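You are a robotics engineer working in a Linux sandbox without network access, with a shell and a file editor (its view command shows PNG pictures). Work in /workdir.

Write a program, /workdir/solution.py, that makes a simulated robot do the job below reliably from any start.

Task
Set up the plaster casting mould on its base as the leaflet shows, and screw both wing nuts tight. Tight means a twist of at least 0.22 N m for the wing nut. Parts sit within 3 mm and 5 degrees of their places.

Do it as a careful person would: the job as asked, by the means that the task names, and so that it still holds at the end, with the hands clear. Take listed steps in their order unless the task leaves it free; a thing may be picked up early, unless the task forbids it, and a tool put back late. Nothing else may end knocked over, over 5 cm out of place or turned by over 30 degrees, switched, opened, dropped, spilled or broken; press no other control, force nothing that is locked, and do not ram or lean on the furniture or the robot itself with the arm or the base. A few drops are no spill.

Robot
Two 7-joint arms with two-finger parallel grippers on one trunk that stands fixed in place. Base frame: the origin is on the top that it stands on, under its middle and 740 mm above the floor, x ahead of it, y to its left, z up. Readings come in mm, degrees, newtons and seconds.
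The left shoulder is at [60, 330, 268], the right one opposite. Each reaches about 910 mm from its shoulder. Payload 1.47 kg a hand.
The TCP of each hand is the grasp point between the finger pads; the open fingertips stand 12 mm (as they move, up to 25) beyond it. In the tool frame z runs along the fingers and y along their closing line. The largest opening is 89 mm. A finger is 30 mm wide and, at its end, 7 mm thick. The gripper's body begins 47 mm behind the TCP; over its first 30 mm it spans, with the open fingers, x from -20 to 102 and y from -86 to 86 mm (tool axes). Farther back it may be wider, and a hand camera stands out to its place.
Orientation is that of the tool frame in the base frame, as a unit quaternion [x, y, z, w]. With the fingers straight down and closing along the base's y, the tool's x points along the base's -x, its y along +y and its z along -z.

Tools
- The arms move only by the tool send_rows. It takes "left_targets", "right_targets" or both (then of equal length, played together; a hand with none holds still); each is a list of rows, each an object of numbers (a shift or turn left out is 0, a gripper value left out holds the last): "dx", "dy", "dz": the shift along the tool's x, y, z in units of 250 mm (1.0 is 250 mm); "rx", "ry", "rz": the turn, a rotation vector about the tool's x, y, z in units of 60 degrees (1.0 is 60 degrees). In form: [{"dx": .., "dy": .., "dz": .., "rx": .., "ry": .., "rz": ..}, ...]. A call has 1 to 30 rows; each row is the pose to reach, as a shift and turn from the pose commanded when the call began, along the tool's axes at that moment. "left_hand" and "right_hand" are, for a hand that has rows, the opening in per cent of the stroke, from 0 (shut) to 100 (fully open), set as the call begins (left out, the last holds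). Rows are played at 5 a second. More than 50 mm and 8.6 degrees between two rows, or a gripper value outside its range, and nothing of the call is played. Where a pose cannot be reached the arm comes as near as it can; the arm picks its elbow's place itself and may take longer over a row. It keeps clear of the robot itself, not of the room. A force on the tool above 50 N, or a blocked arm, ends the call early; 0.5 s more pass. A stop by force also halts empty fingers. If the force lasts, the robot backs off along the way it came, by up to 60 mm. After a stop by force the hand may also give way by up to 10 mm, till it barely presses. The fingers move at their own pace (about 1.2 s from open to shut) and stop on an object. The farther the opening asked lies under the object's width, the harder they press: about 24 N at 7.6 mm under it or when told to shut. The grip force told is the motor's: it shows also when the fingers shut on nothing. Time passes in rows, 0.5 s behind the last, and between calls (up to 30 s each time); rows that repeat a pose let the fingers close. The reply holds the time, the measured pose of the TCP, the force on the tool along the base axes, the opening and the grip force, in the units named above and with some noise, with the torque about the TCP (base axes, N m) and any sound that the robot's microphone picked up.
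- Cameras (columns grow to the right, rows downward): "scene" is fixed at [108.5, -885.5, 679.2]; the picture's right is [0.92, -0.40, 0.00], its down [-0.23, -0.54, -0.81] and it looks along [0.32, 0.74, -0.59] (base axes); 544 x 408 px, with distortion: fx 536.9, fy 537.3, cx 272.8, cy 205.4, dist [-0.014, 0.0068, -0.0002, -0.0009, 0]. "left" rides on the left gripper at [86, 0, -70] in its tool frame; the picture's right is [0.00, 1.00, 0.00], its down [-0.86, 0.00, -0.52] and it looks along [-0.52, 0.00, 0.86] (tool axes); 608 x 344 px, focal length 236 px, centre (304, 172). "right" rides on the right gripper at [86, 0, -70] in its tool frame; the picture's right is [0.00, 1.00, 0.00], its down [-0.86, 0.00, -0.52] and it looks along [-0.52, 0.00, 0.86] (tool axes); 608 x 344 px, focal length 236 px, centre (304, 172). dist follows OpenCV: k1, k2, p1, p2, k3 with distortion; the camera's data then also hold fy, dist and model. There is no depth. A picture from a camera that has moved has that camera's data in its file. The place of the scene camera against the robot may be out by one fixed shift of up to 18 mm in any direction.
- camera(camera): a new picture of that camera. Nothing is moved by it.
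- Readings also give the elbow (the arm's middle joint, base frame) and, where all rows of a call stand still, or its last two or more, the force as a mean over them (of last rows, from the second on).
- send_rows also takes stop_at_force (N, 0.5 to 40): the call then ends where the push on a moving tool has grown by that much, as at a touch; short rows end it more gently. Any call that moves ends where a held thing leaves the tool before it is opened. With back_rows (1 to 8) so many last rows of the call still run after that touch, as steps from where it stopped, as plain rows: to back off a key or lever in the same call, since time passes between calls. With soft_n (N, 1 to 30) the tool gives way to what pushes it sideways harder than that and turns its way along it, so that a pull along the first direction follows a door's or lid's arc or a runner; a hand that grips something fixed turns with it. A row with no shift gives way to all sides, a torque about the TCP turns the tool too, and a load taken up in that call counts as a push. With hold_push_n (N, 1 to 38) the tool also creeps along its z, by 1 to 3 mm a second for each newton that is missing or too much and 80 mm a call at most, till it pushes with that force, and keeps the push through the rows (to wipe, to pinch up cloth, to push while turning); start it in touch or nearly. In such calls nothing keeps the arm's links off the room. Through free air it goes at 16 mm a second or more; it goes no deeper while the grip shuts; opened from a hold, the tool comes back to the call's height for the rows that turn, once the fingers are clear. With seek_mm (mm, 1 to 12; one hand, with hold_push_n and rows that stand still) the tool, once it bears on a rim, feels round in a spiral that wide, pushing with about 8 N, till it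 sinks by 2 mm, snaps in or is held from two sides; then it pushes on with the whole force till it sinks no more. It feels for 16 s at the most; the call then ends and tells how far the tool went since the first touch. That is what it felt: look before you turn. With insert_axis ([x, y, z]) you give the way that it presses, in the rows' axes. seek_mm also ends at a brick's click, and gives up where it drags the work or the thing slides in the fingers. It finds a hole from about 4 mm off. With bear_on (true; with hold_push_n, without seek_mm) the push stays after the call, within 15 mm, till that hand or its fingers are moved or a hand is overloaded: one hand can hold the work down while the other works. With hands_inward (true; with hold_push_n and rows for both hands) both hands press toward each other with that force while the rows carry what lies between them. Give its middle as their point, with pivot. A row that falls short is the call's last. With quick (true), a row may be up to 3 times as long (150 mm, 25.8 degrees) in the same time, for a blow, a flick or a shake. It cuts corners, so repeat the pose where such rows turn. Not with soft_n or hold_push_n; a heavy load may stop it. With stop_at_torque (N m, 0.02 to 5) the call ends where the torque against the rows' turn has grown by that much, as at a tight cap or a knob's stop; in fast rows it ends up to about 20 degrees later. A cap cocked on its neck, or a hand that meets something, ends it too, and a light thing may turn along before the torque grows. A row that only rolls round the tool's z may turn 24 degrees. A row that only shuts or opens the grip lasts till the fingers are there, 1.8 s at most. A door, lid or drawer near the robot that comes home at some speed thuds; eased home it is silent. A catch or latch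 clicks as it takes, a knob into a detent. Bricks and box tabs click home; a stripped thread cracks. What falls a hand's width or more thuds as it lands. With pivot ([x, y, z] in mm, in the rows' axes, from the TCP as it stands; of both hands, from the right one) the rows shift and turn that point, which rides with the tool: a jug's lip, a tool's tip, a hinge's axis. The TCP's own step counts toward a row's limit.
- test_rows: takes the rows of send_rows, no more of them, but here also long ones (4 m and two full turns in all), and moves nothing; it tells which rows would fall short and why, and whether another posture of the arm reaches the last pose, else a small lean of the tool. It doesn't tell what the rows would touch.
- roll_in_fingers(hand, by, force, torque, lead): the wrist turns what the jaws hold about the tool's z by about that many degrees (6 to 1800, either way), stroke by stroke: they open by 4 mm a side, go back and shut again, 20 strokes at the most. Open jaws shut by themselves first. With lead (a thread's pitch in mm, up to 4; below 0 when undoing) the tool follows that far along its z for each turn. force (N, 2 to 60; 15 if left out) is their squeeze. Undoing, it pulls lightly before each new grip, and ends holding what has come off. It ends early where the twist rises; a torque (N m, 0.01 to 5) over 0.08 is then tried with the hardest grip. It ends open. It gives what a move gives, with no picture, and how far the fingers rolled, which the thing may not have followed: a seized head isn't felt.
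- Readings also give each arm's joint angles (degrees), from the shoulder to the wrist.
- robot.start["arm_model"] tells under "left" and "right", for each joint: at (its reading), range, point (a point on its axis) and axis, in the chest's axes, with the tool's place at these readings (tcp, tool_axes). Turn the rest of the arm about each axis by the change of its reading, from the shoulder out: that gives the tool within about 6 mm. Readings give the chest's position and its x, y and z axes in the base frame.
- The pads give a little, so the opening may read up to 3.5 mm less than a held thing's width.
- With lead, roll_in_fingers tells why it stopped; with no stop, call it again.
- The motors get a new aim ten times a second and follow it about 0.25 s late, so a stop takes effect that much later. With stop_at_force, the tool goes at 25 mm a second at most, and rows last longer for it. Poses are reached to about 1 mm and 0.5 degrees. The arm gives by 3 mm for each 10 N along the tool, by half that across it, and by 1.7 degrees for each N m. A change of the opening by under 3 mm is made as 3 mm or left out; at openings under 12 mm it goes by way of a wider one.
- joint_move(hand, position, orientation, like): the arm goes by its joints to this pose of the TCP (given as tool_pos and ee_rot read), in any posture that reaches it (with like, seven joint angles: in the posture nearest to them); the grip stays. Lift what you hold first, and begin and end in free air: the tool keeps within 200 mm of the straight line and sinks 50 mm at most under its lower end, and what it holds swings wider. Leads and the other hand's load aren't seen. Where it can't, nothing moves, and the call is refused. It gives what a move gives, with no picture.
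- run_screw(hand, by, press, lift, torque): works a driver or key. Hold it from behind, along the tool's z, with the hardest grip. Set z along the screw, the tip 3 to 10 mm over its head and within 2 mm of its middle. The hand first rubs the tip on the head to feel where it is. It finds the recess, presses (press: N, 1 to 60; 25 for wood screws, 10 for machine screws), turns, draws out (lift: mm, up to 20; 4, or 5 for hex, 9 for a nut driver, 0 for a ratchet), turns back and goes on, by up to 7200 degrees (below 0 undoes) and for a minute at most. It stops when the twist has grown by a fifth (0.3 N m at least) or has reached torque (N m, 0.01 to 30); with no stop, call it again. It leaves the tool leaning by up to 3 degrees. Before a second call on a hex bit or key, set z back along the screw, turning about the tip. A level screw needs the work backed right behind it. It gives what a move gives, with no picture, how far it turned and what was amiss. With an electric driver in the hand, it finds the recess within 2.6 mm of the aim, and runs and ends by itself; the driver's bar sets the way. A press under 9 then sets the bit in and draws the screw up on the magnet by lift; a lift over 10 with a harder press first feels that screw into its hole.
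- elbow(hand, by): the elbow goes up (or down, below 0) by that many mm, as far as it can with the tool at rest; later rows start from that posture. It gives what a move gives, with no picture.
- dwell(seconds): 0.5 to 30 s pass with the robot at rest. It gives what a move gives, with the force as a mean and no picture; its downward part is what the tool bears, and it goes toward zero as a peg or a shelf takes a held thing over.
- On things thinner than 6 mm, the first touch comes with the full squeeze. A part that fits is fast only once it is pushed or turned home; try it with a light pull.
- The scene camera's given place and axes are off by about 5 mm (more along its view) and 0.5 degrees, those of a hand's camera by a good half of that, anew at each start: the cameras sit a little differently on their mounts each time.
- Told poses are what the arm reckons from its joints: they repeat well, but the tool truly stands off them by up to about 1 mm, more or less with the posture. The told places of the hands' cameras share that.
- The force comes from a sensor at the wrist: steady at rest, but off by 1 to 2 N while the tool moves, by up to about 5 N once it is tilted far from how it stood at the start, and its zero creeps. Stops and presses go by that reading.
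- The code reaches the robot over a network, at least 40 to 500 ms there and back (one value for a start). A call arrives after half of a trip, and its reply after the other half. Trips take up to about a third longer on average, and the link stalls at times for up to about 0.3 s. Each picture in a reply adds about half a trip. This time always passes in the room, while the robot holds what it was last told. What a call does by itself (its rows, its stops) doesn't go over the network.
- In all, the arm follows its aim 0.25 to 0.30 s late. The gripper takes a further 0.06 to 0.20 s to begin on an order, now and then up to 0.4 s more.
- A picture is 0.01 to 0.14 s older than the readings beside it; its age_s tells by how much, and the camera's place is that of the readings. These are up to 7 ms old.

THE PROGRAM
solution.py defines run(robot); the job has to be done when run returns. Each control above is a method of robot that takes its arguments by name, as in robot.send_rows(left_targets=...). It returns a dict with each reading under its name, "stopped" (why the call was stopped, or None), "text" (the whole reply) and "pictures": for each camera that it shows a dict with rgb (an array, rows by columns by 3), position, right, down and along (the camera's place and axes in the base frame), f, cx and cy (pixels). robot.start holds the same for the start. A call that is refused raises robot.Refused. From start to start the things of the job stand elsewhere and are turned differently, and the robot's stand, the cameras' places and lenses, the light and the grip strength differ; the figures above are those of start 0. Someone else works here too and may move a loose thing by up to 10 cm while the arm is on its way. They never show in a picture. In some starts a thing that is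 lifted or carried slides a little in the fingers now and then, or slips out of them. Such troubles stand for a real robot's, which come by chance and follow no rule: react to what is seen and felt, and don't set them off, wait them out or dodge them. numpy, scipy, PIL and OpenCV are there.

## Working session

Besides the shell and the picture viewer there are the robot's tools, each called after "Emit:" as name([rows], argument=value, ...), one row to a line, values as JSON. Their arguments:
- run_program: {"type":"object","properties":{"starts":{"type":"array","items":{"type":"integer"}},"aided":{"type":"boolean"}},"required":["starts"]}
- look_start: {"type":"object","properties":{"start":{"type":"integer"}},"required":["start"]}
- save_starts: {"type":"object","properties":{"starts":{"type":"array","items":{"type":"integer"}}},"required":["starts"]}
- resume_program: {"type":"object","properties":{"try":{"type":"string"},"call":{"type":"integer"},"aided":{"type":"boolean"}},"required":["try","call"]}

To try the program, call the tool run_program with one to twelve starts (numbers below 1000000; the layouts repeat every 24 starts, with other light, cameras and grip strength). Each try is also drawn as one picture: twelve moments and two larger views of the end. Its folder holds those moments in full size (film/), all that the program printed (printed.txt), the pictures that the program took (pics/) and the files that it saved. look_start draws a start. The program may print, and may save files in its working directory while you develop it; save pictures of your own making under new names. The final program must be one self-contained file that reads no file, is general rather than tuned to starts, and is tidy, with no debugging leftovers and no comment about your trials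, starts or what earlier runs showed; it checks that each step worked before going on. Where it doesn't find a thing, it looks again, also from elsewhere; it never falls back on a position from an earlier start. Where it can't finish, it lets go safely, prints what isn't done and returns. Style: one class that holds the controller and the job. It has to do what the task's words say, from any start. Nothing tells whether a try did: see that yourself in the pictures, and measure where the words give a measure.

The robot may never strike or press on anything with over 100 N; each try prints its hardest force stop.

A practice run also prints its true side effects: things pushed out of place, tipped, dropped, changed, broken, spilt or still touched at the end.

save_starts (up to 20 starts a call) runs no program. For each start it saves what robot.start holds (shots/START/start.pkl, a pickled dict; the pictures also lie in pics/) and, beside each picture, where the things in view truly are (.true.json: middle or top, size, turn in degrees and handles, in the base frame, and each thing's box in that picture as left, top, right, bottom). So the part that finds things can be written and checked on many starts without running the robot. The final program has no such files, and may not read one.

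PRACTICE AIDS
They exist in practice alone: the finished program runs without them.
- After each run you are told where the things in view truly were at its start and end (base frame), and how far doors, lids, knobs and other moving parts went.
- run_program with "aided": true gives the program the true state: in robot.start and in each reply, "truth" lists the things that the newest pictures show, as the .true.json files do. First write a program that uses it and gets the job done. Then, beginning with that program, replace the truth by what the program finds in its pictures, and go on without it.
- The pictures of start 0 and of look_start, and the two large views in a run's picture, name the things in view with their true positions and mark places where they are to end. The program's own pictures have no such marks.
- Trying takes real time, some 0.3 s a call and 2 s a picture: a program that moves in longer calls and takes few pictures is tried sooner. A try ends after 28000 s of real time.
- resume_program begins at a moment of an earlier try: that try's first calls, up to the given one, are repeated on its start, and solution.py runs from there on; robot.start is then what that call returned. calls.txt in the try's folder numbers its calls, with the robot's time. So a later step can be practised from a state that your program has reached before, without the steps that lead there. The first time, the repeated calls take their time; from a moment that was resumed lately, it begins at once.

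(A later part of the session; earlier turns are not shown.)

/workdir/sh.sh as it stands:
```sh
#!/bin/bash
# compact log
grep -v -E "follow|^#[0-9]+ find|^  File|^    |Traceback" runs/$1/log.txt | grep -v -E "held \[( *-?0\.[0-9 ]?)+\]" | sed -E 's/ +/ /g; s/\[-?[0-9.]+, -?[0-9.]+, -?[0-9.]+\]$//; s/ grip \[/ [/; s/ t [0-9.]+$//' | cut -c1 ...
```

Emit:
run_program(starts=[181,184,187,190], aided=true)

```text
start 181: the program ran to its end; ended at 378 s after 144 calls; force stops 0; side effects: none; picture: runs/052_start181/film.png
truly, at the start (base frame, mm): mould base middle [257.0, -169.0, 44.0], turned 109.0 degrees; pink bead mould middle [265.0, 27.0, 10.0], turned 0.0 degrees; blue dentil mould middle [141.0, 140.0, 10.0], turned 108.0 degrees; long board middle [417.0, -165.0, 31.0], turned -90.0 degrees; long board middle [457.0, -165.0, 31.0], turned -90.0 degrees; long board middle [497.0, -165.0, 31.0], turned -90.0 degrees; end board middle [280.0, -354.0, 28.0], turned 0.0 degrees; clamp block middle [438.0, -306.0, 27.0], turned 170.0 degrees; end board middle [280.0, -396.0, 28.0], turned 0.0 degrees; clamp block middle [406.0, -436.0, 27.0], turned -166.0 degrees; wing nut middle [426.0, 82.0, 8.0], turned 21.0 degrees; wing nut middle [455.0, 196.0, 8.0], turned 13.0 degrees; mould leaflet middle [622.0, -164.0, 133.0], turned -89.0 degrees; dimmer knob middle [320.0, 240.0, 7.0], turned -90.0 degrees
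truly, at the end (base frame, mm): mould base middle [257.0, -169.0, 44.0], turned 109.0 degrees; pink bead mould middle [229.0, -179.0, 28.0], turned 109.0 degrees; blue dentil mould middle [285.0, -160.0, 28.0], turned 109.0 degrees; long board middle [417.0, -165.0, 31.0], turned -90.0 degrees; long board middle [457.0, -165.0, 31.0], turned -90.0 degrees; long board middle [497.0, -165.0, 31.0], turned -90.0 degrees; end board middle [280.0, -354.0, 28.0], turned 0.0 degrees; clamp block middle [438.0, -306.0, 27.0], turned 170.0 degrees; end board middle [280.0, -396.0, 28.0], turned 0.0 degrees; clamp block middle [406.0, -436.0, 27.0], turned -166.0 degrees; wing nut middle [426.0, 82.0, 8.0], turned 21.0 degrees; wing nut middle [455.0, 196.0, 8.0], turned 13.0 degrees; switch leaflet middle [624.0, 490.0, 133.0], turned -90.0 degrees
END t 378.3 real 297 cpu 113 setbacks 2 drops 0 The mould is set up and both wing nuts are tight.

start 184: the program ran to its end; ended at 618 s after 230 calls; force stops 0; side effects: none; picture: runs/052_start184/film.png
truly, at the start (base frame, mm): mould base middle [226.0, -115.0, 44.0], turned 179.0 degrees; pink bead mould middle [415.0, 201.0, 10.0], turned -155.0 degrees; blue dentil mould middle [256.0, 152.0, 10.0], turned 7.0 degrees; long board middle [417.0, -115.0, 31.0], turned -90.0 degrees; long board middle [457.0, -115.0, 31.0], turned -90.0 degrees; long board middle [497.0, -115.0, 31.0], turned -90.0 degrees; end board middle [280.0, -304.0, 28.0], turned 0.0 degrees; clamp block middle [457.0, -256.0, 27.0], turned 143.0 degrees; end board middle [280.0, -346.0, 28.0], turned 0.0 degrees; clamp block middle [447.0, -410.0, 27.0], turned 17.0 degrees; wing nut middle [447.0, 22.0, 8.0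], turned -158.0 degrees; mould leaflet middle [624.0, -115.0, 133.0], turned -90.0 degrees; dimmer knob middle [320.0, 290.0, 7.0], turned -90.0 degrees
truly, at the end (base frame, mm): mould base middle [226.0, -114.0, 44.0], turned 179.0 degrees; pink bead mould middle [226.0, -144.0, 28.0], turned 180.0 degrees; blue dentil mould middle [226.0, -85.0, 28.0], turned -1.0 degrees; long board middle [417.0, -115.0, 31.0], turned -90.0 degrees; long board middle [457.0, -115.0, 31.0], turned -90.0 degrees; long board middle [497.0, -115.0, 31.0], turned -90.0 degrees; end board middle [280.0, -304.0, 28.0], turned 0.0 degrees; clamp block middle [457.0, -256.0, 27.0], turned 143.0 degrees; end board middle [280.0, -346.0, 28.0], turned 0.0 degrees; clamp block middle [447.0, -410.0, 27.0], turned 17.0 degrees; wing nut middle [447.0, 22.0, 8.0], turned -158.0 degrees; dimmer knob middle [320.0, 344.0, 7.0], turned -90.0 degrees; dimmer knob middle [320.0, 290.0, 7.0], turned -90.0 degrees; grid frame middle [363.0, 544.0, 4.0], turned -90.0 degrees; cover plate middle [447.0, 537.0, 10.0], turned -90.0 degrees; switch leaflet middle [635.0, 567.0, 133.0], turned -86.0 degrees
END t 617.3 real 437 cpu 112 setbacks 0 drops 0 The mould is set up and both wing nuts are tight.

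start 187: the program ran to its end; ended at 532 s after 222 calls; force stops 0; side effects: none; picture: runs/052_start187/film.png
truly, at the start (base frame, mm): mould base middle [247.0, -122.0, 44.0], turned -75.0 degrees; pink bead mould middle [293.0, 113.0, 10.0], turned -17.0 degrees; long board middle [417.0, -115.0, 31.0], turned -90.0 degrees; long board middle [457.0, -115.0, 31.0], turned -90.0 degrees; long board middle [497.0, -115.0, 31.0], turned -90.0 degrees; end board middle [280.0, -304.0, 28.0], turned 0.0 degrees; clamp block middle [295.0, -393.0, 27.0], turned -12.0 degrees; end board middle [280.0, -346.0, 28.0], turned 0.0 degrees; clamp block middle [411.0, -367.0, 27.0], turned -151.0 degrees; wing nut middle [418.0, 257.0, 8.0], turned 169.0 degrees; wing nut middle [484.0, 121.0, 8.0], turned 16.0 degrees; mould leaflet middle [624.0, -115.0, 133.0], turned -90.0 degrees
truly, at the end (base frame, mm): mould base middle [247.0, -122.0, 44.0], turned -75.0 degrees; pink bead mould middle [219.0, -130.0, 28.0], turned 105.0 degrees; blue dentil mould middle [275.0, -115.0, 28.0], turned 105.0 degrees; long board middle [417.0, -115.0, 31.0], turned -90.0 degrees; long board middle [457.0, -115.0, 31.0], turned -90.0 degrees; long board middle [497.0, -115.0, 31.0], turned -90.0 degrees; end board middle [280.0, -304.0, 28.0], turned 0.0 degrees; clamp block middle [295.0, -393.0, 27.0], turned -12.0 degrees; end board middle [280.0, -346.0, 28.0], turned 0.0 degrees; clamp block middle [411.0, -367.0, 27.0], turned -151.0 degrees; wing nut middle [484.0, 121.0, 8.0], turned 16.0 degrees; dimmer knob middle [260.0, 344.0, 7.0], turned -90.0 degrees; dimmer knob middle [260.0, 290.0, 7.0], turned -90.0 degrees; switch leaflet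 middle [624.0, 540.0, 133.0], turned -90.0 degrees
END t 532.0 real 406 cpu 111 setbacks 0 drops 0 The mould is set up and both wing nuts are tight.

start 190: the program ran to its end; ended at 275 s after 120 calls; force stops 0; side effects: none; picture: runs/052_start190/film.png
truly, at the start (base frame, mm): mould base middle [207.0, -118.0, 44.0], turned 82.0 degrees; pink bead mould middle [406.0, 243.0, 10.0], turned 63.0 degrees; long board middle [417.0, -165.0, 31.0], turned -90.0 degrees; long board middle [457.0, -165.0, 31.0], turned -90.0 degrees; long board middle [497.0, -165.0, 31.0], turned -90.0 degrees; end board middle [280.0, -354.0, 28.0], turned 0.0 degrees; clamp block middle [437.0, -322.0, 27.0], turned -95.0 degrees; end board middle [280.0, -396.0, 28.0], turned 0.0 degrees; clamp block middle [393.0, -443.0, 27.0], turned -145.0 degrees; wing nut middle [399.0, 122.0, 8.0], turned 68.0 degrees; wing nut middle [378.0, 4.0, 8.0], turned -150.0 degrees; mould leaflet middle [615.0, -155.0, 133.0], turned -90.0 degrees; dimmer knob middle [320.0, 240.0, 7.0], turned -90.0 degrees
truly, at the end (base frame, mm): mould base middle [207.0, -118.0, 44.0], turned 82.0 degrees; pink bead mould middle [178.0, -114.0, 28.0], turned 82.0 degrees; blue dentil mould middle [236.0, -122.0, 28.0], turned -98.0 degrees; long board middle [417.0, -165.0, 31.0], turned -90.0 degrees; long board middle [457.0, -165.0, 31.0], turned -90.0 degrees; long board middle [497.0, -165.0, 31.0], turned -90.0 degrees; end board middle [280.0, -354.0, 28.0], turned 0.0 degrees; clamp block middle [437.0, -322.0, 27.0], turned -95.0 degrees; end board middle [280.0, -396.0, 28.0], turned 0.0 degrees; clamp block middle [393.0, -443.0, 27.0], turned -145.0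 degrees; wing nut middle [399.0, 122.0, 8.0], turned 68.0 degrees; wing nut middle [378.0, 4.0, 8.0], turned -150.0 degrees; dimmer knob middle [320.0, 294.0, 7.0], turned -90.0 degrees; dimmer knob middle [260.0, 294.0, 7.0], turned -90.0 degrees; grid frame middle [363.0, 494.0, 4.0], turned -90.0 degrees; cover plate middle [447.0, 487.0, 10.0], turned -90.0 degrees
END t 274.7 real 245 cpu 89 setbacks 1 drops 0 The mould is set up and both wing nuts are tight.
```

```bash
cd /workdir; for s in 181 184 187 190; do echo; echo == $s; ./sh.sh 052_start$s 420 | sed -E 's/#[0-9]+ held \[[^]]*\] \|//g'; done
```

```text
== 181
 | INJECTED FLIP pink mould
TAKE pink mould left [-45. -0. -7. 180. 0. 0.] gap 60 cost 3.8 #32 | #39 FIND pink mould [255.9 111.8 19.1 15.2] tilt180 0.31 [0.24 0.1 ] | #39 LOSE pink mould [265.3 26.5 19.1 0. ] | Setback: the pink mould is not where it was | #53 FIND base [ 257.3 -169.5 -0.1 108.6] tilt0 0.83 [0.83 0.83] | #53 FIND pink mould [262.4 102.1 0.1 177.7] tilt0 0.92 [0.92 0.92]
TAKE blue mould right [-0. 0. 25. 0. -0. 0.] gap 69 cost 6.9 #53 |  #64 t=195.7 send_rows ['stopped in row 6 (right hand): the held thing left the tool; the commanded pose is now the measured one'] | #65 LOSE blue mould [141.6 140.4 131.4 108.1] | Setback: the blue mould slipped out of the fingers |  REFUSED joint_move it found no way there; nothing moved |  REFUSED joint_move it found no way there; nothing moved |  
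TAKE blue mould left [-0. 0. 25. 0. -0. 0.] gap 69 cost 9.1 #82 | #99 peck 0.6  | #103 OK[-0.8 -0.5 0.5 -0. 0.1 -0.1] q0.68
TAKE pink mould left [ 0. -0. 31. 0. -0. 180.] gap 69 cost 11.6 #103 | #121 peck 3.5  | #125 OK[ 0.9 -0.8 0.5 0. 0.2 -0. ] q0.70 | #140 FIND base [ 256.7 -168.8 0.2 108.6] tilt0 0.84 [0.84 0.84] | #140 INSPECT [0.91 0.92] | The mould is set up and both wing nuts are tight.

== 184
 | INJECTED FLIP pink mould
TAKE pink mould left [ 45. 0. -7. 0. -180. 0.] gap 69 cost 2.2 #32 | #43 HANDOVER 180 cost 8.7 |  #52 t=155.7 send_rows ['the left forearm leant on something, up to 5 N'] | INJECTED FLIP blue mould
TAKE blue mould right [-45. 0. -7. -0. 180. 0.] gap 69 cost 2.2 #62 | #72 HANDOVER 132 cost 8.9
TAKE blue mould left [-0. 0. 25. 0. -0. 0.] gap 69 cost 5.2 #92
TAKE blue mould left [ -45. 0. -7. -180. -0. 0.] gap 69 cost 2.4 #96 | #105 HANDOVER 173 cost 8.7 |  REFUSED joint_move it found no way there; nothing moved |  REFUSED joint_move it found no way there; nothing moved |  REFUSED joint_move it found no way there; nothing moved |  REFUSED joint_move it found no way there; nothing moved |  REFUSED joint_move it found no way there; nothing moved
TAKE blue mould right [ 0. -0. 25. 0. -0. 180.] gap 69 cost 5.2 #134 | #151 peck 4.6  | #155 OK[ 0.2 0.6 0.3 0. 0.1 -0.1] q0.64
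TAKE pink mould right [ 0. -0. 31. 0. -0. 180.] gap 69 cost 12.2 #155
TAKE pink mould right [ 45. 0. -7. 0. 180. 0.] gap 69 cost 2.6 #160 | #169 HANDOVER 140 cost 8.7
TAKE pink mould left [-0. 0. 31. 0. -0. 0.] gap 69 cost 11.6 #188 | #205 peck 3.4  | #209 OK[-0.9 -0.9 0.8 0. 0.1 0.1] q0.71 | #224 FIND base [ 226.4 -113.1 0. -0.6] tilt0 0.84 [0.84 0.84] | #224 INSPECT [0.91 0.89] | The mould is set up and both wing nuts are tight.

== 187
 | INJECTED FLIP pink mould
TAKE pink mould left [ -45. -0. -7. -180. -0. -0.] gap 69 cost 2.2 #32 | #43 HANDOVER 137 cost 9.0 |   #52 t=144.0 send_rows ['left hand out of reach, approached as far as the arm can: row 3 (row 3: joint 7 at its end (1 is at the shoulder); by 8 |  REFUSED joint_move it found no way there; nothing moved |  INJECTED FLIP blue mould
TAKE blue mould left [ 47. -0. -10. 0. -165. 0.] gap 69 cost 9.7 #64 | #71 FIND blue mould [ 56.1 138.9 19. 60.6] tilt180 0.71 [0.71 0.61] | #76 HANDOVER 157 cost 8.8
TAKE blue mould right [ 0. -0. 25. 0. -0. 180.] gap 69 cost 5.2 #96
TAKE blue mould right [ 45. 0. -7. 0. -180. 0.] gap 69 cost 2.2 #100 | #109 HANDOVER 87 cost 9.0
TAKE blue mould left [ 0. -0. 25. 0. -0. 180.] gap 69 cost 5.6 #128 | #145 peck 4.1  | #149 OK[ 1.1 0. 1. 0. -0.3 0.2] q0.71
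TAKE pink mould left [ 0. -0. 31. 0. -0. 180.] gap 69 cost 11.6 #149
TAKE pink mould left [ -45. 0. -7. -0. -180. 0.] gap 69 cost 2.2 #154 | #163 HANDOVER 137 cost 9.0 |  #172 t=428.7 send_rows ['left hand out of reach, approached as far as the arm can: row 3 (row 3: the arm is stretched; by 7.0 mm and 0.0 degree |  REFUSED joint_move it found no way there; nothing moved
TAKE pink mould right [ 0. -0. 31. 0. -0. 180.] gap 69 cost 11.6 #184 | #201 peck 3.7  | #205 OK[ 1.1 -0.7 0.1 0. -0.2 -0. ] q0.71 | #219 FIND base [ 247. -122.8 0.2 104.7] tilt0 0.84 [0.84 0.84] | #219 INSPECT [0.81 0.9 ] | The mould is set up and both wing nuts are tight.

== 190
 | INJECTED FLIP pink mould
TAKE pink mould left [-45. -0. -7. 0. 180. -0.] gap 69 cost 2.2 #32 |  #43 t=116.4 send_rows ['stopped in row 5 (left hand): the held thing left the tool; the commanded pose is now the measured one'] | #44 LOSE pink mould [404.4 242.2 139.1 63.6] | Setback: the pink mould slipped out of the fingers | #58 FIND pink mould [401.8 237.1 0.2 64. ] tilt0 0.92 [0.92 0.92]
TAKE blue mould right [-25. 0. 25. 0. -0. 0.] gap 69 cost 10.4 #58 |  #79 peck 0.4  | #83 OK[-0.5 0.6 0.5 0.1 0.1 0.1] q0.77
TAKE pink mould right [ 0. -0. 31. 0. -0. 180.] gap 69 cost 12.6 #83 | #101 peck 3.4  | #105 OK[ 0.2 0.6 0.5 0. -0.3 0. ] q0.73 | #119 FIND base [ 207.2 -117.5 0.1 82.2] tilt0 0.84 [0.84 0.84] | #119 INSPECT [0.93 0.91] | The mould is set up and both wing nuts are tight.
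```

```bash
cd /workdir; ls; wc -l src/*.py; cat build.py; grep -n "def " src/job.py
```

```text
base2.npy
build.py
data
ex1.py
ex2.py
ex3.py
ex4.py
exh.py
final_045.py
fl.py
lg.py
lib0.py
mk.py
mk2.py
mk3.py
mk4.py
mk5.py
mk6.py
mkstate.py
mont.py
mountL2.npy
overview.py
pics
pv.py
rect.py
rp.py
runs
sh.sh
shots
solution.py
src
src_ctx10
src_ctx11
src_ctx12
src_ctx3
src_ctx4
src_ctx6
src_ctx7
src_ctx8
src_ctx9
start0
t1.py
t10.py
t11.py
t12.py
t13.py
t14.py
t15.py
t16.py
t17.py
t18.py
t19.py
t2.py
t20.py
t21.py
t22.py
t23.py
t24.py
t25.py
t26.py
t27.py
t28.py
t29.py
t3.py
t30.py
t31.py
t32.py
t33.py
t34.py
t35.py
t36.py
t37.py
t38.py
t39.py
t4.py
t40.py
t41.py
t42.py
t43.py
t44.py
t45.py
t46.py
t47.py
t48.py
t49.py
t5.py
t50.py
t51.py
t52.py
t53.py
t54.py
t55.py
t56.py
t57.py
t58.py
t59.py
t6.py
t60.py
t61.py
t62.py
t63.py
t64.py
t65.py
t66.py
t67.py
t68.py
t69.py
t7.py
t70.py
t71.py
t72.py
t73.py
t74.py
t75.py
t76.py
t77.py
t78.py
t79.py
t8.py
t80.py
t81.py
t82.py
t9.py
tr.py
tv.py
u1.py
u2.py
u3.py
u4.py
u5.py
u6.py
u7.py
ur.py
v
    63 src/arm.py
     1 src/cfg.py
    28 src/dev.py
   982 src/job.py
    95 src/main.py
     8 src/main_survey.py
   678 src/vis.py
    24 src/x_nut.py
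    26 src/x_reach.py
    11 src/x_ways.py
  1916 total
import re, sys
parts=['vis','arm','job']+sys.argv[1:]
text=''.join(open(f'src/{p}.py').read() for p in parts)
if len(sys.argv)==1:
    text=text.replace('\n    def note(self, *what):\n        pass\n','')
    text=re.sub(r'^ *self\.note\(.*\n','',text,flags=re.M)
open('solution.py','w').write(text)
5:def grips_across(width, tips, offsets, tilts=(0, 20, -20, 35, -35), frame=np.eye(4), cost=0.0):
15:def odd_grips(kind, pose):
31:def pecks(reach_x, reach_y, step):
38:def make_kind(name, shape, colour, sure, stage, count=1, **more):
47:def board(height, places):
84:def raised(pose, height=TRAVEL_HEIGHT):
88:def around(pose, reach):
92:def apart(shape, one, other):
97:def variants(kind, pose):
101:def nearest_variant(kind, pose, other):
105:def off_bench(tool, gap):
109:def grip_holds(grip, gap):
114:def rows_for(hand, steps):
119:def other_than(hand):
126:    def __init__(self, robot):
147:    def tool(self, hand):
152:    def gap(self, hand):
155:    def play(self, hand, steps, gap=None, **options):
174:    def move(self, hand, goal, pace=30.0, **options):
180:    def feel(self, hand, goal, pace=30.0, force=6.0):
185:    def approach(self, hand, goal):
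189:    def set_gap(self, hand, gap):
193:    def overhead(self, hand, tool):
198:    def rise(self, hand):
205:    def reaches(self, hand, *goals, anyhow=False):
210:    def swing(self, hand, goal, angles, halve=True):
227:    def park(self, hand):
231:    def travel(self, hand, goal, angles):
239:    def picture(self, hand):
247:    def look_at(self, hand, point, yaw, distance, lean=20.0, changes=(0, 20, -20, 40, -40, 70, -70, 110, -110, 180)):
260:    def look_around(self, point, turned=0):
272:    def near_base(self, point):
275:    def survey(self, turned=0):
278:    def obstacles(self, without=None):
284:    def can_lie(self, part, pose):
294:    def fallen_poses(self, part, views, area, others):
305:    def find(self, part, views, area, fallen=False):
329:    def update(self, part, pose):
335:    def lose(self, part, pose=None):
338:    def follow(self, part, views):
353:    def search(self, part):
368:    def inspect(self, views):
379:    def adjust(self, hand, views, misfit, base=None):
384:    def take_stock(self):
403:    def spot(self, part):
410:    def ease(self, hand, tools, gaps, without, sweep=0):
432:    def takes(self, part, sources, grips):
446:    def put_costs(self, part, hand, grip, goals, sweep=0):
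450:    def ways(self, part, sources, goals, grips, sweep=0, margin=0.0):
465:    def free_spots(self, part, count=8):
483:    def meetings(self, way, lays):
505:    def reach_for(self, way):
509:        def target(height=None):
539:    def take(self, way):
548:    def check_load(self):
559:    def look_at_load(self):
570:    def carry_to(self, goals, sweep=0):
581:    def let_go(self, load):
587:    def lay(self, pose, tool):
595:    def set_down(self, goals):
608:    def put_back(self):
618:    def hand_over(self, meetings):
639:    def withdraw(self, hand, gap):
644:    def relay(self, part, goals=(), sweep=0):
681:    def fetch(self, kind, seat, sweep=0):
697:    def press_home(self, above, wide):
701:        def short():
704:        def push():
730:    def insert(self, seat, sweep=0):
735:        def above(height, out=0.0, peck=(0, 0)):
738:        def watch():
770:    def stand_back(self, hand):
777:    def confirm(self, hand, part, seat):
792:    def place(self, kind, seat):
801:    def twist(self, hand):
810:    def roll(self, hand, degrees, pace=22.5, sink=0.0, **options):
814:    def roll_back(self, hand, goal):
824:    def run_down(self, hand, start):
852:    def regrip(self, nut):
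861:    def screw(self, kind, seat):
888:    def leaflet_steps(self):
898:    def undone(self):
902:    def loose_at(self, kind, seat):
913:    def tidy_up(self):
932:    def clear_base(self):
945:    def work_on(self):
957:    def leave(self):
966:    def do_job(self):
977:    def note(self, *what):
981:def run(robot):
```

```bash
cd /workdir; cat src/arm.py; sed -n 1,500p src/job.py
```

```text
# ---------------------------------------------------------------- the arms

HANDS = ("left", "right")
DOWN = turn(Y, 180)
POSTURE_SEEDS = ((0, 0, 70), (40, 0, 70), (-40, 0, 70), (0, 100, 40), (0, -100, 40))


def make_arm(start, hand):
    model = start["arm_model"][hand]
    chest, tool = shift(*start["chest position"]), shift(*model["tcp"])
    chest[:3, :3], tool[:3, :3] = np.transpose(start["chest axes"]), np.transpose(model["tool_axes"])
    return Record(points=carry(chest, model["point"]), axes=unit(np.array(model["axis"]) @ chest[:3, :3].T),
                  at=np.array(model["at"]), limits=np.array(model["range"]), tool=chest @ tool)


def chain(arm, angles):
    """For each row of joint angles: a point on each joint's axis, the axes, and the tool's pose."""
    pose, points, axes = np.tile(np.eye(4), (len(angles), 1, 1)), [], []
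    for point, axis, change in zip(arm.points, arm.axes, (angles - arm.at).T):
        points.append(pose[:, :3, :3] @ point + pose[:, :3, 3])
        axes.append(pose[:, :3, :3] @ axis)
        pose[:, :3, :3] = pose[:, :3, :3] @ Rotation.from_rotvec(np.outer(np.radians(change), axis)).as_matrix()
        pose[:, :3, 3] = points[-1] - pose[:, :3, :3] @ point
    return np.stack(points, 1), np.stack(axes, 1), pose @ arm.tool


def solve_joints(arm, tools, angles):
    """Joint angles for the tool poses, with the third joint kept as it is, and how strained each posture is."""
    for _ in range(22):
        points, axes, reached = chain(arm, angles)
        twist = Rotation.from_matrix(tools[:, :3, :3] @ reached[:, :3, :3].transpose(0, 2, 1)).as_rotvec()
        miss = np.c_[(tools - reached)[:, :3, 3] / 300, twist]
        slopes = np.concatenate([np.cross(axes, reached[:, None, :3, 3] - points) / 300, axes], 2)
        slopes[:, 2] = 0
        step = (slopes @ np.linalg.solve(slopes.transpose(0, 2, 1) @ slopes + 0.002 * np.eye(6), miss[..., None]))[..., 0]
        angles = angles + np.degrees(step) * 0.5 / np.maximum(abs(step).max(1, keepdims=True), 0.5)
    angles = wrap(angles + [0, 0, 0, -90, 0, 0, 0]) + [0, 0, 0, 90, 0, 0, 0]
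    spare = np.c_[arm.limits[:, 1] - angles, angles - arm.limits[:, 0], (angles[:, 3] - 44) / 2, abs(angles[:, 5]) - 8]
    spare[:, 3] += 5 - abs(angles[:, 2]) / 10  # the arm folds this much further by swinging its elbow aside
    strain = (np.clip(1 - spare / 14, 0, None) ** 2).sum(1) * 5 + abs(angles[:, 2]) / 20 + abs(angles[:, 4]) / 200
    strain += angles[:, 5] < 0
    return angles, np.where((length(miss) < 0.01) & (spare.min(1) > 0.5), strain, np.inf)


def postures(arm, *stages):
    """The easiest posture for each list of tool poses, of which each stage is reached from the one before."""
    stages = [np.repeat(tools, len(POSTURE_SEEDS), 0) for tools in stages]
    wrists = stages[0][:, :3, 3] - 220 * stages[0][:, :3, 2] - arm.points[0]
    angles = np.tile([0.0, 0, 0, 110, 0, 0, 0], (len(wrists), 1))
    angles[:, [2, 4, 5]] = np.tile(POSTURE_SEEDS, (len(wrists) // len(POSTURE_SEEDS), 1))
    angles[:, 0] = np.degrees(np.arctan2(wrists[:, 1], wrists[:, 0])) * np.sign(arm.axes[0, 2]) - 0.7 * angles[:, 2]
    _, axes, reached = chain(arm, angles)
    sine = (np.cross(reached[:, :3, 1], stages[0][:, :3, 1]) * axes[:, 6]).sum(1)
    angles[:, 6] = np.degrees(np.arctan2(sine, (reached[:, :3, 1] * stages[0][:, :3, 1]).sum(1)))
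    total = 0.0
    for number, tools in enumerate(stages):
        solved, strain = solve_joints(arm, tools, angles)
        total = total + strain + np.where((number > 0) & (abs(solved - angles).max(1) > 60), np.inf, 0)
        angles = solved
    best = total.reshape(-1, len(POSTURE_SEEDS)).argmin(1) + np.arange(0, len(total), len(POSTURE_SEEDS))
    return angles[best], total[best]


# ---------------------------------------------------------------- how each kind of part is gripped and where it goes

def grips_across(width, tips, offsets, tilts=(0, 20, -20, 35, -35), frame=np.eye(4), cost=0.0):
    """Grips from above that close along the frame's y, with the fingertips down to that height in it.

    A hand that leans far has its camera on the upper side."""
    return [Record(pose=frame @ shift(x, 0, tips + 16 * abs(np.sin(np.radians(tilt)))) @ turn(Y, tilt) @ turn(Z, flip)
                   @ DOWN @ shift(z=-fingertip(width)), width=width, cost=cost + abs(x) / 8 + abs(tilt) / 5,
                   name=(*frame[:3, 3].round(), width, x, tilt, flip))
            for x in offsets for tilt in tilts for flip in (0, 180) if tilt * (90 - flip) >= -30 * 90]


def odd_grips(kind, pose):
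    """Grips for a part however it lies: across each of its holds that is not too steep, from above or aslant.

    Each comes with a spare that keeps a little higher or, on a nut, reaches less far beyond it."""
    grips, spare = [], (0, 6, 7) if kind.shape is NUT else (3.5, 12, 7)
    for spot, axis, width, depth in kind.holds:
        closing, frame = pose[:3, :3] @ axis, shift(*carry(pose, spot))
        if abs(closing[2]) < 0.75:
            up = unit(Z - closing[2] * closing)
            frame[:3, :3] = np.c_[np.cross(closing, up), closing, up]
            for (higher, beyond, cost), tilt in product([(0, 12, 0), spare], range(-60, 61, 15)):
                tips = higher - min(depth, frame[2, 3] - 0.3)
                grips += grips_across(width, tips, [-np.clip(tilt / 2, -beyond, beyond)], [tilt], inverse(pose) @ frame, cost)
    return grips


def pecks(reach_x, reach_y, step):
    """Offsets in the base's axes at which to try a seat, the likeliest first."""
    offsets = grid(span(reach_x, step), span(reach_y, step))
    sizes = length(offsets / np.add((reach_x, reach_y), 0.01))
    return offsets[np.argsort(sizes)][:(sizes < 1.02).sum()]


def make_kind(name, shape, colour, sure, stage, count=1, **more):
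    """sure: the least match that counts as seeing it; stage: its step in the leaflet;
    holds: place, closing line, width and depth of its odd grips; bored: whether it goes over a stud;
    wide: how far outward it keeps on the way down; and as heights above its seat: hover, where it is looked at,
    entry, where it can first touch, and slack, where it may be let go."""
    usual = dict(rests=[np.eye(4)], top_colour=colour, turns=(0, 180), hover=32.0, slack=2.0, wide=0.0, bored=False)
    return Record(name=name, shape=shape, colour=colour, sure=sure, stage=stage, count=count, **{**usual, **more})


def board(height, places):
    return dict(rests=[shift(z=RACK_FLOOR)], top_colour="varnish", holds=[
        ((side * x, 0, height / 2), *hold) for x in places for side in (1, -1) for hold in ((Z, height, 4), (Y, 9, -4))])


NUT_LEANING, NUT_LYING, NUT_ON_WINGS = (shift(z=z) @ turn(X, tilt) for z, tilt in ((4, 30), (8, 90), (12, 121)))
SILICONE = dict(grips=grips_across(47, 2, [0, 25, -25]) + grips_across(47, 8, [0, 25, -25], cost=2.0),
                holds=[((x, 0, 9.5), *hold) for x in (0, 45, -45) for hold in ((Y, 47, 7), (Z, 18, -6))],
                entry=7.0, slack=5.1, pecks=pecks(5.4, 3.6, 1.8))
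BORED = dict(bored=True, pecks=pecks(2.5, 2.5, 2.5))

FOOT = make_kind("base", BASE, "wood", 0.66, 1)
PINK = make_kind("pink mould", MOULD, "pink", 0.72, 2, **SILICONE)
BLUE = make_kind("blue mould", MOULD, "blue", 0.72, 2, **SILICONE)
LONG = make_kind("long board", LONG_BOARD, "brown", 0.6, 3, 3, grips=grips_across(9, 29, [0, 25, -25, 45, -45], (0, 20, -20)),
                 hover=36.0, entry=24.0, wide=2.5, pecks=pecks(0, 3.2, 0.8), **board(49, (15, 48, 80)))
END = make_kind("end board", END_BOARD, "brown", 0.6, 4, 2, grips=grips_across(9, 24, [0, 29, -29], (0, 20, -20)),
                hover=76.0, entry=44.0, slack=8.0, wide=1.0, pecks=pecks(0, 6.6, 2.2), **board(44, (20, 42, 68)))
BLOCK = make_kind("clamp", CLAMP, "yellow", 0.6, 5, 2, grips=grips_across(24, 34, [6]), hover=82.0, entry=70.0, turns=(0,),
                  holds=[((6, 0, 44), Y, 24, 10), ((0, 0, 12), Y, 24, 10), ((16, 0, 49), X, 60, 10), ((0, 0, 12), X, 28, 10)],
                  **BORED)
WING_NUT = make_kind("wing nut", NUT, "steel", 0.66, 6, 2, grips=grips_across(16, 2, [0], [0]), entry=10.0, slack=4.0,
                     turns=range(0, 360, 30), rests=[NUT_LYING, NUT_ON_WINGS, np.eye(4)],
                     holds=[((0, 0, 16), X, 36, 8), ((0, 0, 10), Z, 19, 8)], **BORED)
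KINDS = (PINK, BLUE, LONG, END, BLOCK, WING_NUT)

THREAD_TOP, PITCH, SWEEP, PAST_WINGS, WING_LAG = 78.0, 1.0, 200, 46, 21
TIGHT_ONCE, TIGHT_THRICE = 0.35, 0.27  # N m, well above the 0.22 asked for because the readings are noisy
WIGGLE = np.array([(3.5 * np.sin(angle), np.sin(2 * angle), 0) for angle in [*np.linspace(0, 2 * np.pi, 17)[1:], 0, 0]])
WORK_AREA = ((-20, -680), (620, 400))
TRAVEL_HEIGHT = 210.0
PARKING = {"left": shift(300, 400, 330) @ turn(Z, 180) @ DOWN, "right": shift(285, -720, 330) @ turn(Z, 120) @ DOWN}
SURVEY = {"left": ((440, 140, 180), (200, 170, 90), (280, -80, 220)),
          "right": ((240, -200, 150), (440, -250, 180), (330, -440, 110))}
MOST_SETBACKS = 20


def raised(pose, height=TRAVEL_HEIGHT):
    return shift(z=height - pose[2, 3]) @ pose


def around(pose, reach):
    return np.clip([pose[:2, 3] - reach, pose[:2, 3] + reach], *WORK_AREA)


def apart(shape, one, other):
    """How far the shape's corners move between the two poses."""
    return length(carry(one, shape.corners) - carry(other, shape.corners)).max()


def variants(kind, pose):
    return [pose @ turn(Z, degrees) for degrees in kind.turns]


def nearest_variant(kind, pose, other):
    return min([pose @ turn(Z, yaw) for yaw in kind.turns if yaw % 180 == 0], key=partial(apart, kind.shape, other))


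def off_bench(tool, gap):
    return carry(tool, hand_shape(gap).corners)[:, 2].min() > -2 and tool[2, 2] < 0.2


def grip_holds(grip, gap):
    """Whether the fingers stand as they would on the part; across a nut they may sink in between the wings."""
    return (grip.width - 5 if grip.width > 20 else grip.width / 2) < gap < grip.width + 4.5


def rows_for(hand, steps):
    return {hand + "_targets": [dict(zip(("dx", "dy", "dz", "rx", "ry", "rz"), (step / np.repeat([250, 60], 3)).tolist()))
                                for step in steps]}


def other_than(hand):
    return HANDS[hand == "left"]


class MouldSetter:
    """A setback in any step raises RuntimeError; the work then goes on from what the cameras show."""

    def __init__(self, robot):
        self.robot = robot
        self.reading = robot.start
        self.arms = {hand: make_arm(robot.start, hand) for hand in HANDS}
        self.body = {hand: [(POLE, np.eye(4))] + [(OWN_COLUMN if side == hand else OTHER_ARM, shift(*arm.points[0, :2]))
                                                  for side, arm in self.arms.items()] for hand in HANDS}
        self.aim = {hand: self.tool(hand) for hand in HANDS}
        self.camera = {hand: inverse(self.tool(hand)) @ told_pose(robot.start["pictures"][hand]) for hand in HANDS}
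        self.misfit = {hand: np.eye(4) for hand in HANDS}
        self.bench = {}
        self.parked = set()
        self.base = Record(kind=FOOT, pose=None, seat=None, lost=None)
        self.parts = [Record(kind=kind, pose=None, seat=None, lost=None) for kind in KINDS for _ in range(kind.count)]
        self.steps = []
        self.fixtures = []
        self.overview = []
        self.load = None
        self.tried = Counter()

    # ------------------------------------------------------------ moving

    def tool(self, hand):
        pose = shift(*self.reading[hand + "_tool_pos"])
        pose[:3, :3] = Rotation.from_quat(self.reading[hand + "_ee_rot"]).as_matrix()
        return pose

    def gap(self, hand):
        return self.reading[hand + "_finger_gap"]

    def play(self, hand, steps, gap=None, **options):
        """Plays nudges from the present aim as rows; tells whether the hand got to the last."""
        steps = np.array(steps, float)
        if gap is not None:
            options[hand + "_hand"] = float(np.clip(100 * gap / FULL_GAP, 0, 100))
        start = self.aim[hand]
        self.reading = self.robot.send_rows(**rows_for(hand, steps), **options)
        self.parked.discard(hand)
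        way = steps[-1:]
        if self.reading["stopped"]:
            way = np.linspace(np.vstack([0 * steps[0], steps[:-1]]), steps, 100).reshape(-1, 6)
        got = inverse(start) @ self.tool(hand)
        twists = Rotation.from_rotvec(way[:, 3:], degrees=True).inv() * Rotation.from_matrix(got[:3, :3])
        misses = np.hypot(length(way[:, :3] - got[:3, 3]), 2 * np.degrees(twists.magnitude()))
        followed = misses.min() < 4 and "hold_push_n" not in options
        self.aim[hand] = start @ nudge(way[misses.argmin()]) if followed else self.tool(hand)
        self.check_load()
        return not self.reading["stopped"] and misses.min() < 4

    def move(self, hand, goal, pace=30.0, **options):
        """Goes straight to the goal, by pace mm a row."""
        way = step_of(inverse(self.aim[hand]) @ goal)
        count = int(np.clip(np.ceil(max(length(way[:3]) / pace, length(way[3:]) / 8)), 1, 30))
        return self.play(hand, np.linspace(way / count, way, count), **options)

    def feel(self, hand, goal, pace=30.0, force=6.0):
        """Goes to the goal or to the first touch; tells how far above the goal the hand ends."""
        self.move(hand, goal, pace, stop_at_force=force)
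        return self.tool(hand)[2, 3] - goal[2, 3]

    def approach(self, hand, goal):
        if self.feel(hand, goal) > 3 or length(self.tool(hand)[:3, 3] - goal[:3, 3]) > 4:
            raise RuntimeError("something is in the hand's way")

    def set_gap(self, hand, gap):
        if abs(self.gap(hand) - gap) > 1.5:
            self.play(hand, [np.zeros(6)], gap=gap)

    def overhead(self, hand, tool):
        """The pose at travel height above the tool pose, moved outward where that would be close to the arm's shoulder."""
        outward = (tool[:3, 3] - self.arms[hand].points[0]) * (1, 1, 0)
        return shift(*unit(outward) * max(160 - length(outward), 0)) @ raised(tool)

    def rise(self, hand):
        aim, goal = self.aim[hand], self.overhead(hand, self.aim[hand])
        if aim[2, 3] < 120 and length((goal - aim)[:2, 3]) > 5:
            self.move(hand, raised(aim, min(aim[2, 3] + 60, 150)))
        if aim[2, 3] < TRAVEL_HEIGHT - 10:
            self.move(hand, goal)

    def reaches(self, hand, *goals, anyhow=False):
        """Whether the arm can go straight from goal to goal or, with anyhow, reach the last in some posture."""
        text = self.robot.test_rows(**rows_for(hand, [step_of(inverse(self.aim[hand]) @ goal) for goal in goals]))["text"]
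        return "fall short" not in text or anyhow and "another posture" in text

    def swing(self, hand, goal, angles, halve=True):
        """Goes by the joints to the goal, through the free air above all things; in two halves if need be."""
        self.rise(hand)
        try:
            self.reading = self.robot.joint_move(
                hand=hand, position=goal[:3, 3].tolist(), like=angles.tolist(),
< truncated lines 279-335 >
... near_base(self, point):
        return self.base.pose is not None and length(point[:2] - self.base.pose[:2, 3]) < 200

    def survey(self, turned=0):
        return [view for hand in HANDS for x, y, yaw in SURVEY[hand] for view in self.look_at(hand, (x, y, 0), yaw + turned, 400)]

    def obstacles(self, without=None):
        """The shapes and poses of all that is known to stand on the bench."""
        things = [thing for thing in [self.base, *self.parts] if thing.pose is not None]
        found = [(thing.kind.shape, thing.pose) for thing in things if thing is not without]
        return found + [(STUDS, thing.pose) for thing in things if thing is self.base] + self.fixtures

    def can_lie(self, part, pose):
        """Whether the part could lie there: on the bench or on something, and not inside anything."""
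        kind, others = part.kind, [other for other in self.obstacles(part) if not (part.kind.bored and other[0] is STUDS)]
        sunk = [(shape, shift(z=GROOVE_FLOOR - BASE_TOP) @ place if shape is BASE else place) for shape, place in others]
        bearers = [other for other in self.obstacles(part) if other[0] is not LEAFLET]
        bearers += [(PEGS, place) for shape, place in others if shape is BASE]
        lowest = carry(pose, kind.shape.corners)[:, 2].min()
        borne = lowest > -4 and (lowest < 8 or clearance(kind.shape, pose, bearers) < 3)
        return part is self.base or borne and clearance(kind.shape, pose, [*sunk, (POLE, np.eye(4))], 0, "core") > -1.5

    def fallen_poses(self, part, views, area, others):
        """Poses, tilted any way, that the part may have come to lie in."""
        kind = part.kind
        alike = [(other.kind.shape, other.pose) for other in self.parts
                 if other.kind.colour == kind.colour and other.pose is not None]
        seats = [pose for _, other, seat in self.undone() if other is kind for pose in variants(kind, self.base.pose @ seat)]
        seeds = sorted(seats, key=lambda pose: -judge(views, kind, [pose], others, 3)[0])[:2]
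        seeds += [part.lost] if part.lost is not None and self.can_lie(part, part.lost) else []
        seeds += hunt(views, kind, area, others, alike)
        return seeds[:2] + [locate_fallen(views, kind, pose, others) for pose in seeds]

    def find(self, part, views, area, fallen=False):
        """The pose in the area that the views bear out best for the part, and how well they do."""
        kind, others = part.kind, [*self.obstacles(part), (POLE, np.eye(4))]
        guesses = []
        for rest in kind.rests if part.pose is None or kind is WING_NUT else [part.pose]:
            poses = [pose for pose in propose(views, kind, rest, area, 2 + 3 * kind.count) if self.can_lie(part, pose)]
            guesses += sorted(poses, key=lambda pose: -judge(views, kind, [pose], others)[0])[:3]
        if part is self.base:
            guesses += [locate_roughly(views, kind, pose, others) for pose in (part.pose, part.lost) if pose is not None]
        poses = [locate_resting(views, kind, pose, others) for pose in [part.pose, *guesses] if pose is not None]
        if fallen:
            poses = [pose for pose in poses + self.fallen_poses(part, views, area, others) if self.can_lie(part, pose)]
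        scores = np.array([judge(views, kind, [pose], others)[0] for pose in poses])
        if kind is WING_NUT and not fallen:
            scores -= [0.04 * (pose[2, 2] < -0.3) for pose in poses]  # it seldom comes to rest on its wings
        elif kind is WING_NUT and part.lost is not None:
            # A nut is hard to tell from other small dark things, but those show in the overview as well.
            scores += [np.clip(0.32 - judge(self.overview, kind, [pose], others)[0],
                               0 if length((pose - part.lost)[:3, 3]) < 30 else -1, 0.21) for pose in poses]
        self.note("find", part, poses, scores)
        if part.pose is not None:
            scores[0] = max(scores[0] + 0.06, min(scores[0] + 0.22, kind.sure + 0.01))
        return (poses[scores.argmax()], scores.max()) if poses else (None, 0.0)

    def update(self, part, pose):
        part.pose, part.lost = pose, None
        for other in self.parts:
            if other.seat is not None:
                other.pose = self.base.pose @ other.seat

    def lose(self, part, pose=None):
        part.pose, part.seat, part.lost = None, None, part.pose if pose is None else pose

    def follow(self, part, views):
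        """Finds the part again in the newest view; where it is not to be seen there, it is lost."""
        kind, before, others = part.kind, part.pose, self.obstacles(part)
        found, score = self.find(part, views[-1:], around(before, 150))
        if score < kind.sure:
            self.lose(part)
            raise RuntimeError(f"the {kind.name} is not where it was")
        found = nearest_variant(kind, found, before)
        spread = (0.4, 0.4, 0.1, 0.05, 0.05, 0.3) if part is self.base else leeway(kind, before)
        kept = refine(views, kind, before, level_frame(kind, before), spread, others)[0]
        better = judge(views[-1:], kind, [found], others)[0] - judge(views[-1:], kind, [kept], others)[0]
        moved = better > (0.04 if apart(kind.shape, found, before) < 20 else 0.17)
        self.update(part, as_it_faces(views, kind, found if moved else kept, others))
        self.note("follow", part, better)

    def search(self, part):
        """Looks for a lost part from all sides, where it was last or else where a survey suggests; gives the last views."""
        fallen, turned, guess = part is not self.base, 25 * self.tried["searches"], part.lost
        self.tried["searches"] += 1
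        for surveyed in (False, True):
            if surveyed:
                guess = self.find(part, self.survey(turned), WORK_AREA, fallen)[0]
            views = [] if guess is None else self.look_around(guess[:3, 3], turned)
            pose, score = self.find(part, views, around(guess, 170), fallen) if views else (None, 0.0)
            if score > part.kind.sure - min(turned / 1200, 0.08):
                pose = as_it_faces(views, part.kind, pose, self.obstacles(part))
                self.update(part, pose if fallen or part.lost is None else nearest_variant(part.kind, pose, part.lost))
                return views
        raise RuntimeError(f"the {part.kind.name} is not to be seen")

    def inspect(self, views):
        """Counts as lost each mould, board and clamp that the views don't show in its seat; tells whether all are there."""
        seated = [part for part in self.parts if part.seat is not None and part.kind is not WING_NUT and views]
        play = nudge(grid(span(2, 1), span(2, 1), [0], [0], [0], [0]))
        scores = [judge(views, part.kind, [part.pose, *part.pose @ play], self.obstacles(part)).max() for part in seated]
        self.note("inspect", seated, scores)
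        for part, score in zip(seated, scores):
            if score < 0.8 * part.kind.sure:
                self.lose(part)
        return all(part.seat is not None for part in seated)

    def adjust(self, hand, views, misfit, base=None):
        self.misfit[hand] = calibrate(views, misfit, (4, 3, 2, 2, 1.5, 1.5, 1.5), base)
        for view in views:
            view.pose = view.told @ self.misfit[hand]

    def take_stock(self):
        """Finds all things, and learns from the fingers and the base how each hand's camera truly sits."""
        self.overview = self.survey()
        views = {hand: [view for view in self.overview if view.hand == hand] for hand in HANDS}
        for hand in HANDS:
            self.adjust(hand, views[hand], rough_misfit(views[hand]))
        self.fixtures = [(LEAFLET, pose) for pose in find_leaflets(self.overview)]
        self.spot(self.base)
        if self.base.pose is None:
            self.search(self.base)
        for hand in HANDS[::-1]:
            for yaw in (90, 180, 270):
                views[hand] += self.look_at(hand, carry(self.base.pose, 10 * Z), heading(self.base.pose) + yaw, 250, 10)
            self.adjust(hand, views[hand], self.misfit[hand], self.base)
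        for part in self.parts:
            self.spot(part)
        self.fixtures += [(RACK, raised(part.pose, 0)) for part in self.parts
                          if part.kind in (LONG, END) and part.pose is not None]

    def spot(self, part):
        part.pose = None
        pose, score = self.find(part, self.overview, WORK_AREA)
        part.pose = pose if score > part.kind.sure else None

    # ------------------------------------------------------------ planning

    def ease(self, hand, tools, gaps, without, sweep=0):
        """For each tool pose: the posture above it, the best of its gaps, and a cost that is infinite if it is out."""
        tools = np.array(tools)
        stages = [tools @ turn(Z, degrees) for degrees in range(sweep, -1, -40)]
        angles, costs = postures(self.arms[hand], *stages, np.array([self.overhead(hand, tool) for tool in tools]))
        others, best_gaps = self.obstacles(without), [choice[-1] for choice in gaps]
        points, _, overheads = chain(self.arms[hand], angles)
        wrists = points[:, 4] + (tools - overheads)[:, :3, 3]
        for number in np.flatnonzero(np.isfinite(costs)):
            room = min(clearance(FOREARM, shift(*wrists[number]), others),
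                       *(clearance(hand_shape(gaps[number][-1]), stage[number], self.body[hand]) for stage in stages))
            costs[number] += 3 - room / 10 if room > 0 else np.inf
            tightness = []
            for rank, gap in enumerate(gaps[number]):
                room = clearance(hand_shape(gap), tools[number], others + self.body[hand], 12)
                tightness.append(rank + 24 / (room + 2) if room > 0.5 and off_bench(tools[number], gap) else np.inf)
                if room >= 8:
                    break
            best_gaps[number] = gaps[number][np.argmin(tightness)]
            costs[number] += min(tightness)
        return angles, best_gaps, costs

    def takes(self, part, sources, grips):
        """All ways to take the part up from one of the source poses, the easiest first."""
        found = []
        for hand in HANDS:
            ways = [Record(part=part, hand=hand, grip=grip, source=number, name=(hand, grip.name, *source[:2, 3] // 50))
                    for number, source in enumerate(sources) for grip in grips if off_bench(source @ grip.pose, grip.width + 7)]
            ways = [way for way in ways if self.tried[way.name] < 5]
            eased = self.ease(hand, [sources[way.source] @ way.grip.pose for way in ways],
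                              [[way.grip.width + more for more in (22, 13, 7)] for way in ways], part) if ways else ()
            for way, way.angles, way.gap, cost in zip(ways, *eased):
                way.cost = cost + way.grip.cost + (hand in self.parked) + 3 * self.tried[way.name] + 2 * self.tried[hand]
            found += ways
        return sorted((way for way in found if np.isfinite(way.cost)), key=lambda way: way.cost)

    def put_costs(self, part, hand, grip, goals, sweep=0):
        tools = [shift(z=part.kind.slack) @ goal @ grip.pose for goal in goals]
        return self.ease(hand, tools, [[grip.width + 4]] * len(goals), part, sweep)[2]

    def ways(self, part, sources, goals, grips, sweep=0, margin=0.0):
        """The ways to carry the part from a source pose to a goal pose that are within the margin of the easiest."""
        grips = [grip for grip in grips if off_bench(shift(z=part.kind.slack) @ goals[0] @ grip.pose, grip.width + 4)]
        found, put_costs = [], {}
        for way in self.takes(part, sources, grips):
            if found and way.cost + 2 > found[0].cost + margin:
                break
            key = way.hand, id(way.grip)
            if key not in put_costs:
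                put_costs[key] = self.put_costs(part, way.hand, way.grip, goals, sweep).min()
            if np.isfinite(put_costs[key]):
                way.cost += put_costs[key]
                found = sorted([*found, way], key=lambda way: way.cost)
        return [way for way in found if way.cost <= found[0].cost + margin]

    def free_spots(self, part, count=8):
        """Upright poses for the part on the bare bench, clear of all things and within reach of both hands if possible."""
        shape, corner, size = part.kind.shape, np.array([60, -500]), np.array([240, 440])
        bare = np.uint8(plan_map(self.overview, "bench", 0, corner, size) > 0.45)
        room = cv2.distanceTransform(np.pad(cv2.medianBlur(bare, 5), 1), cv2.DIST_L2, 5)[1:-1, 1:-1] * MAP_CELL
        places = grid(*map(np.arange, room.shape))[:, ::-1] * MAP_CELL + corner
        merit = np.where(room.ravel() > 25, np.minimum(room.ravel(), shape.radius + 40) - length(places - (330, 0)) / 12, -np.inf)
        spots = []
        while len(spots) < 8 * count and np.isfinite(merit.max()):
            place = places[merit.argmax()]
            merit[length(places - place) < 45] = -np.inf
            for yaw in range(0, 360, 45):
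                spot = shift(*place) @ turn(Z, yaw)
                cells = (carry(spot, shape.points)[None, :, :2] - corner) / MAP_CELL
                if sample(room, cells).min() > 10 and clearance(shape, spot, self.obstacles(part)) > 15:
                    spots.append(spot)
        return spots

    def meetings(self, way, lays):
        """The ways for the other hand to take the part over in mid-air and lay it upright, the easiest first."""
        part, giver, taker = way.part, way.hand, other_than(way.hand)
        grips = [grip for grip in part.kind.grips
                 if clearance(hand_shape(grip.width + 22), grip.pose, [(hand_shape(way.grip.width + 16), way.grip.pose)]) > 12]
        side, found = Y if giver == "left" else -Y, []
        for grip in sorted(grips, key=lambda grip: grip.cost)[:6]:
            poses = [shift(*lays[0][:2, 3], TRAVEL_HEIGHT + 20) @ nudge(np.r_[0, 0, 0, vector]) @ shift(*-part.kind.shape.middle)
                     for vector in Rotation.random(400, 0).as_rotvec(degrees=True)]
            poses = [pose for pose in poses if min(-(pose @ way.grip.pose)[:3, 2] @ side, (pose @ grip.pose)[:3, 2] @ side) > 0.3]
            if poses:
                gives = self.ease(giver, [pose @ way.grip.pose for pose in poses], [[way.grip.width]] * len(poses), part)
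                takes = self.ease(taker, [pose @ grip.pose for pose in poses], [[grip.width + 22]] * len(poses), part)
                backs = postures(self.arms[taker], np.array([pose @ grip.pose @ shift(z=-130) for pose in poses]))
                puts = self.put_costs(part, taker, grip, lays)
                costs = gives[2] + takes[2] + backs[1] + grip.cost + puts.min()
                found += [Record(pose=pose, grip=grip, giving=giving, taking=taking, lay=lays[puts.argmin()], cost=cost)
                          for pose, giving, taking, cost in zip(poses, gives[0], backs[0], costs) if np.isfinite(cost)]
```

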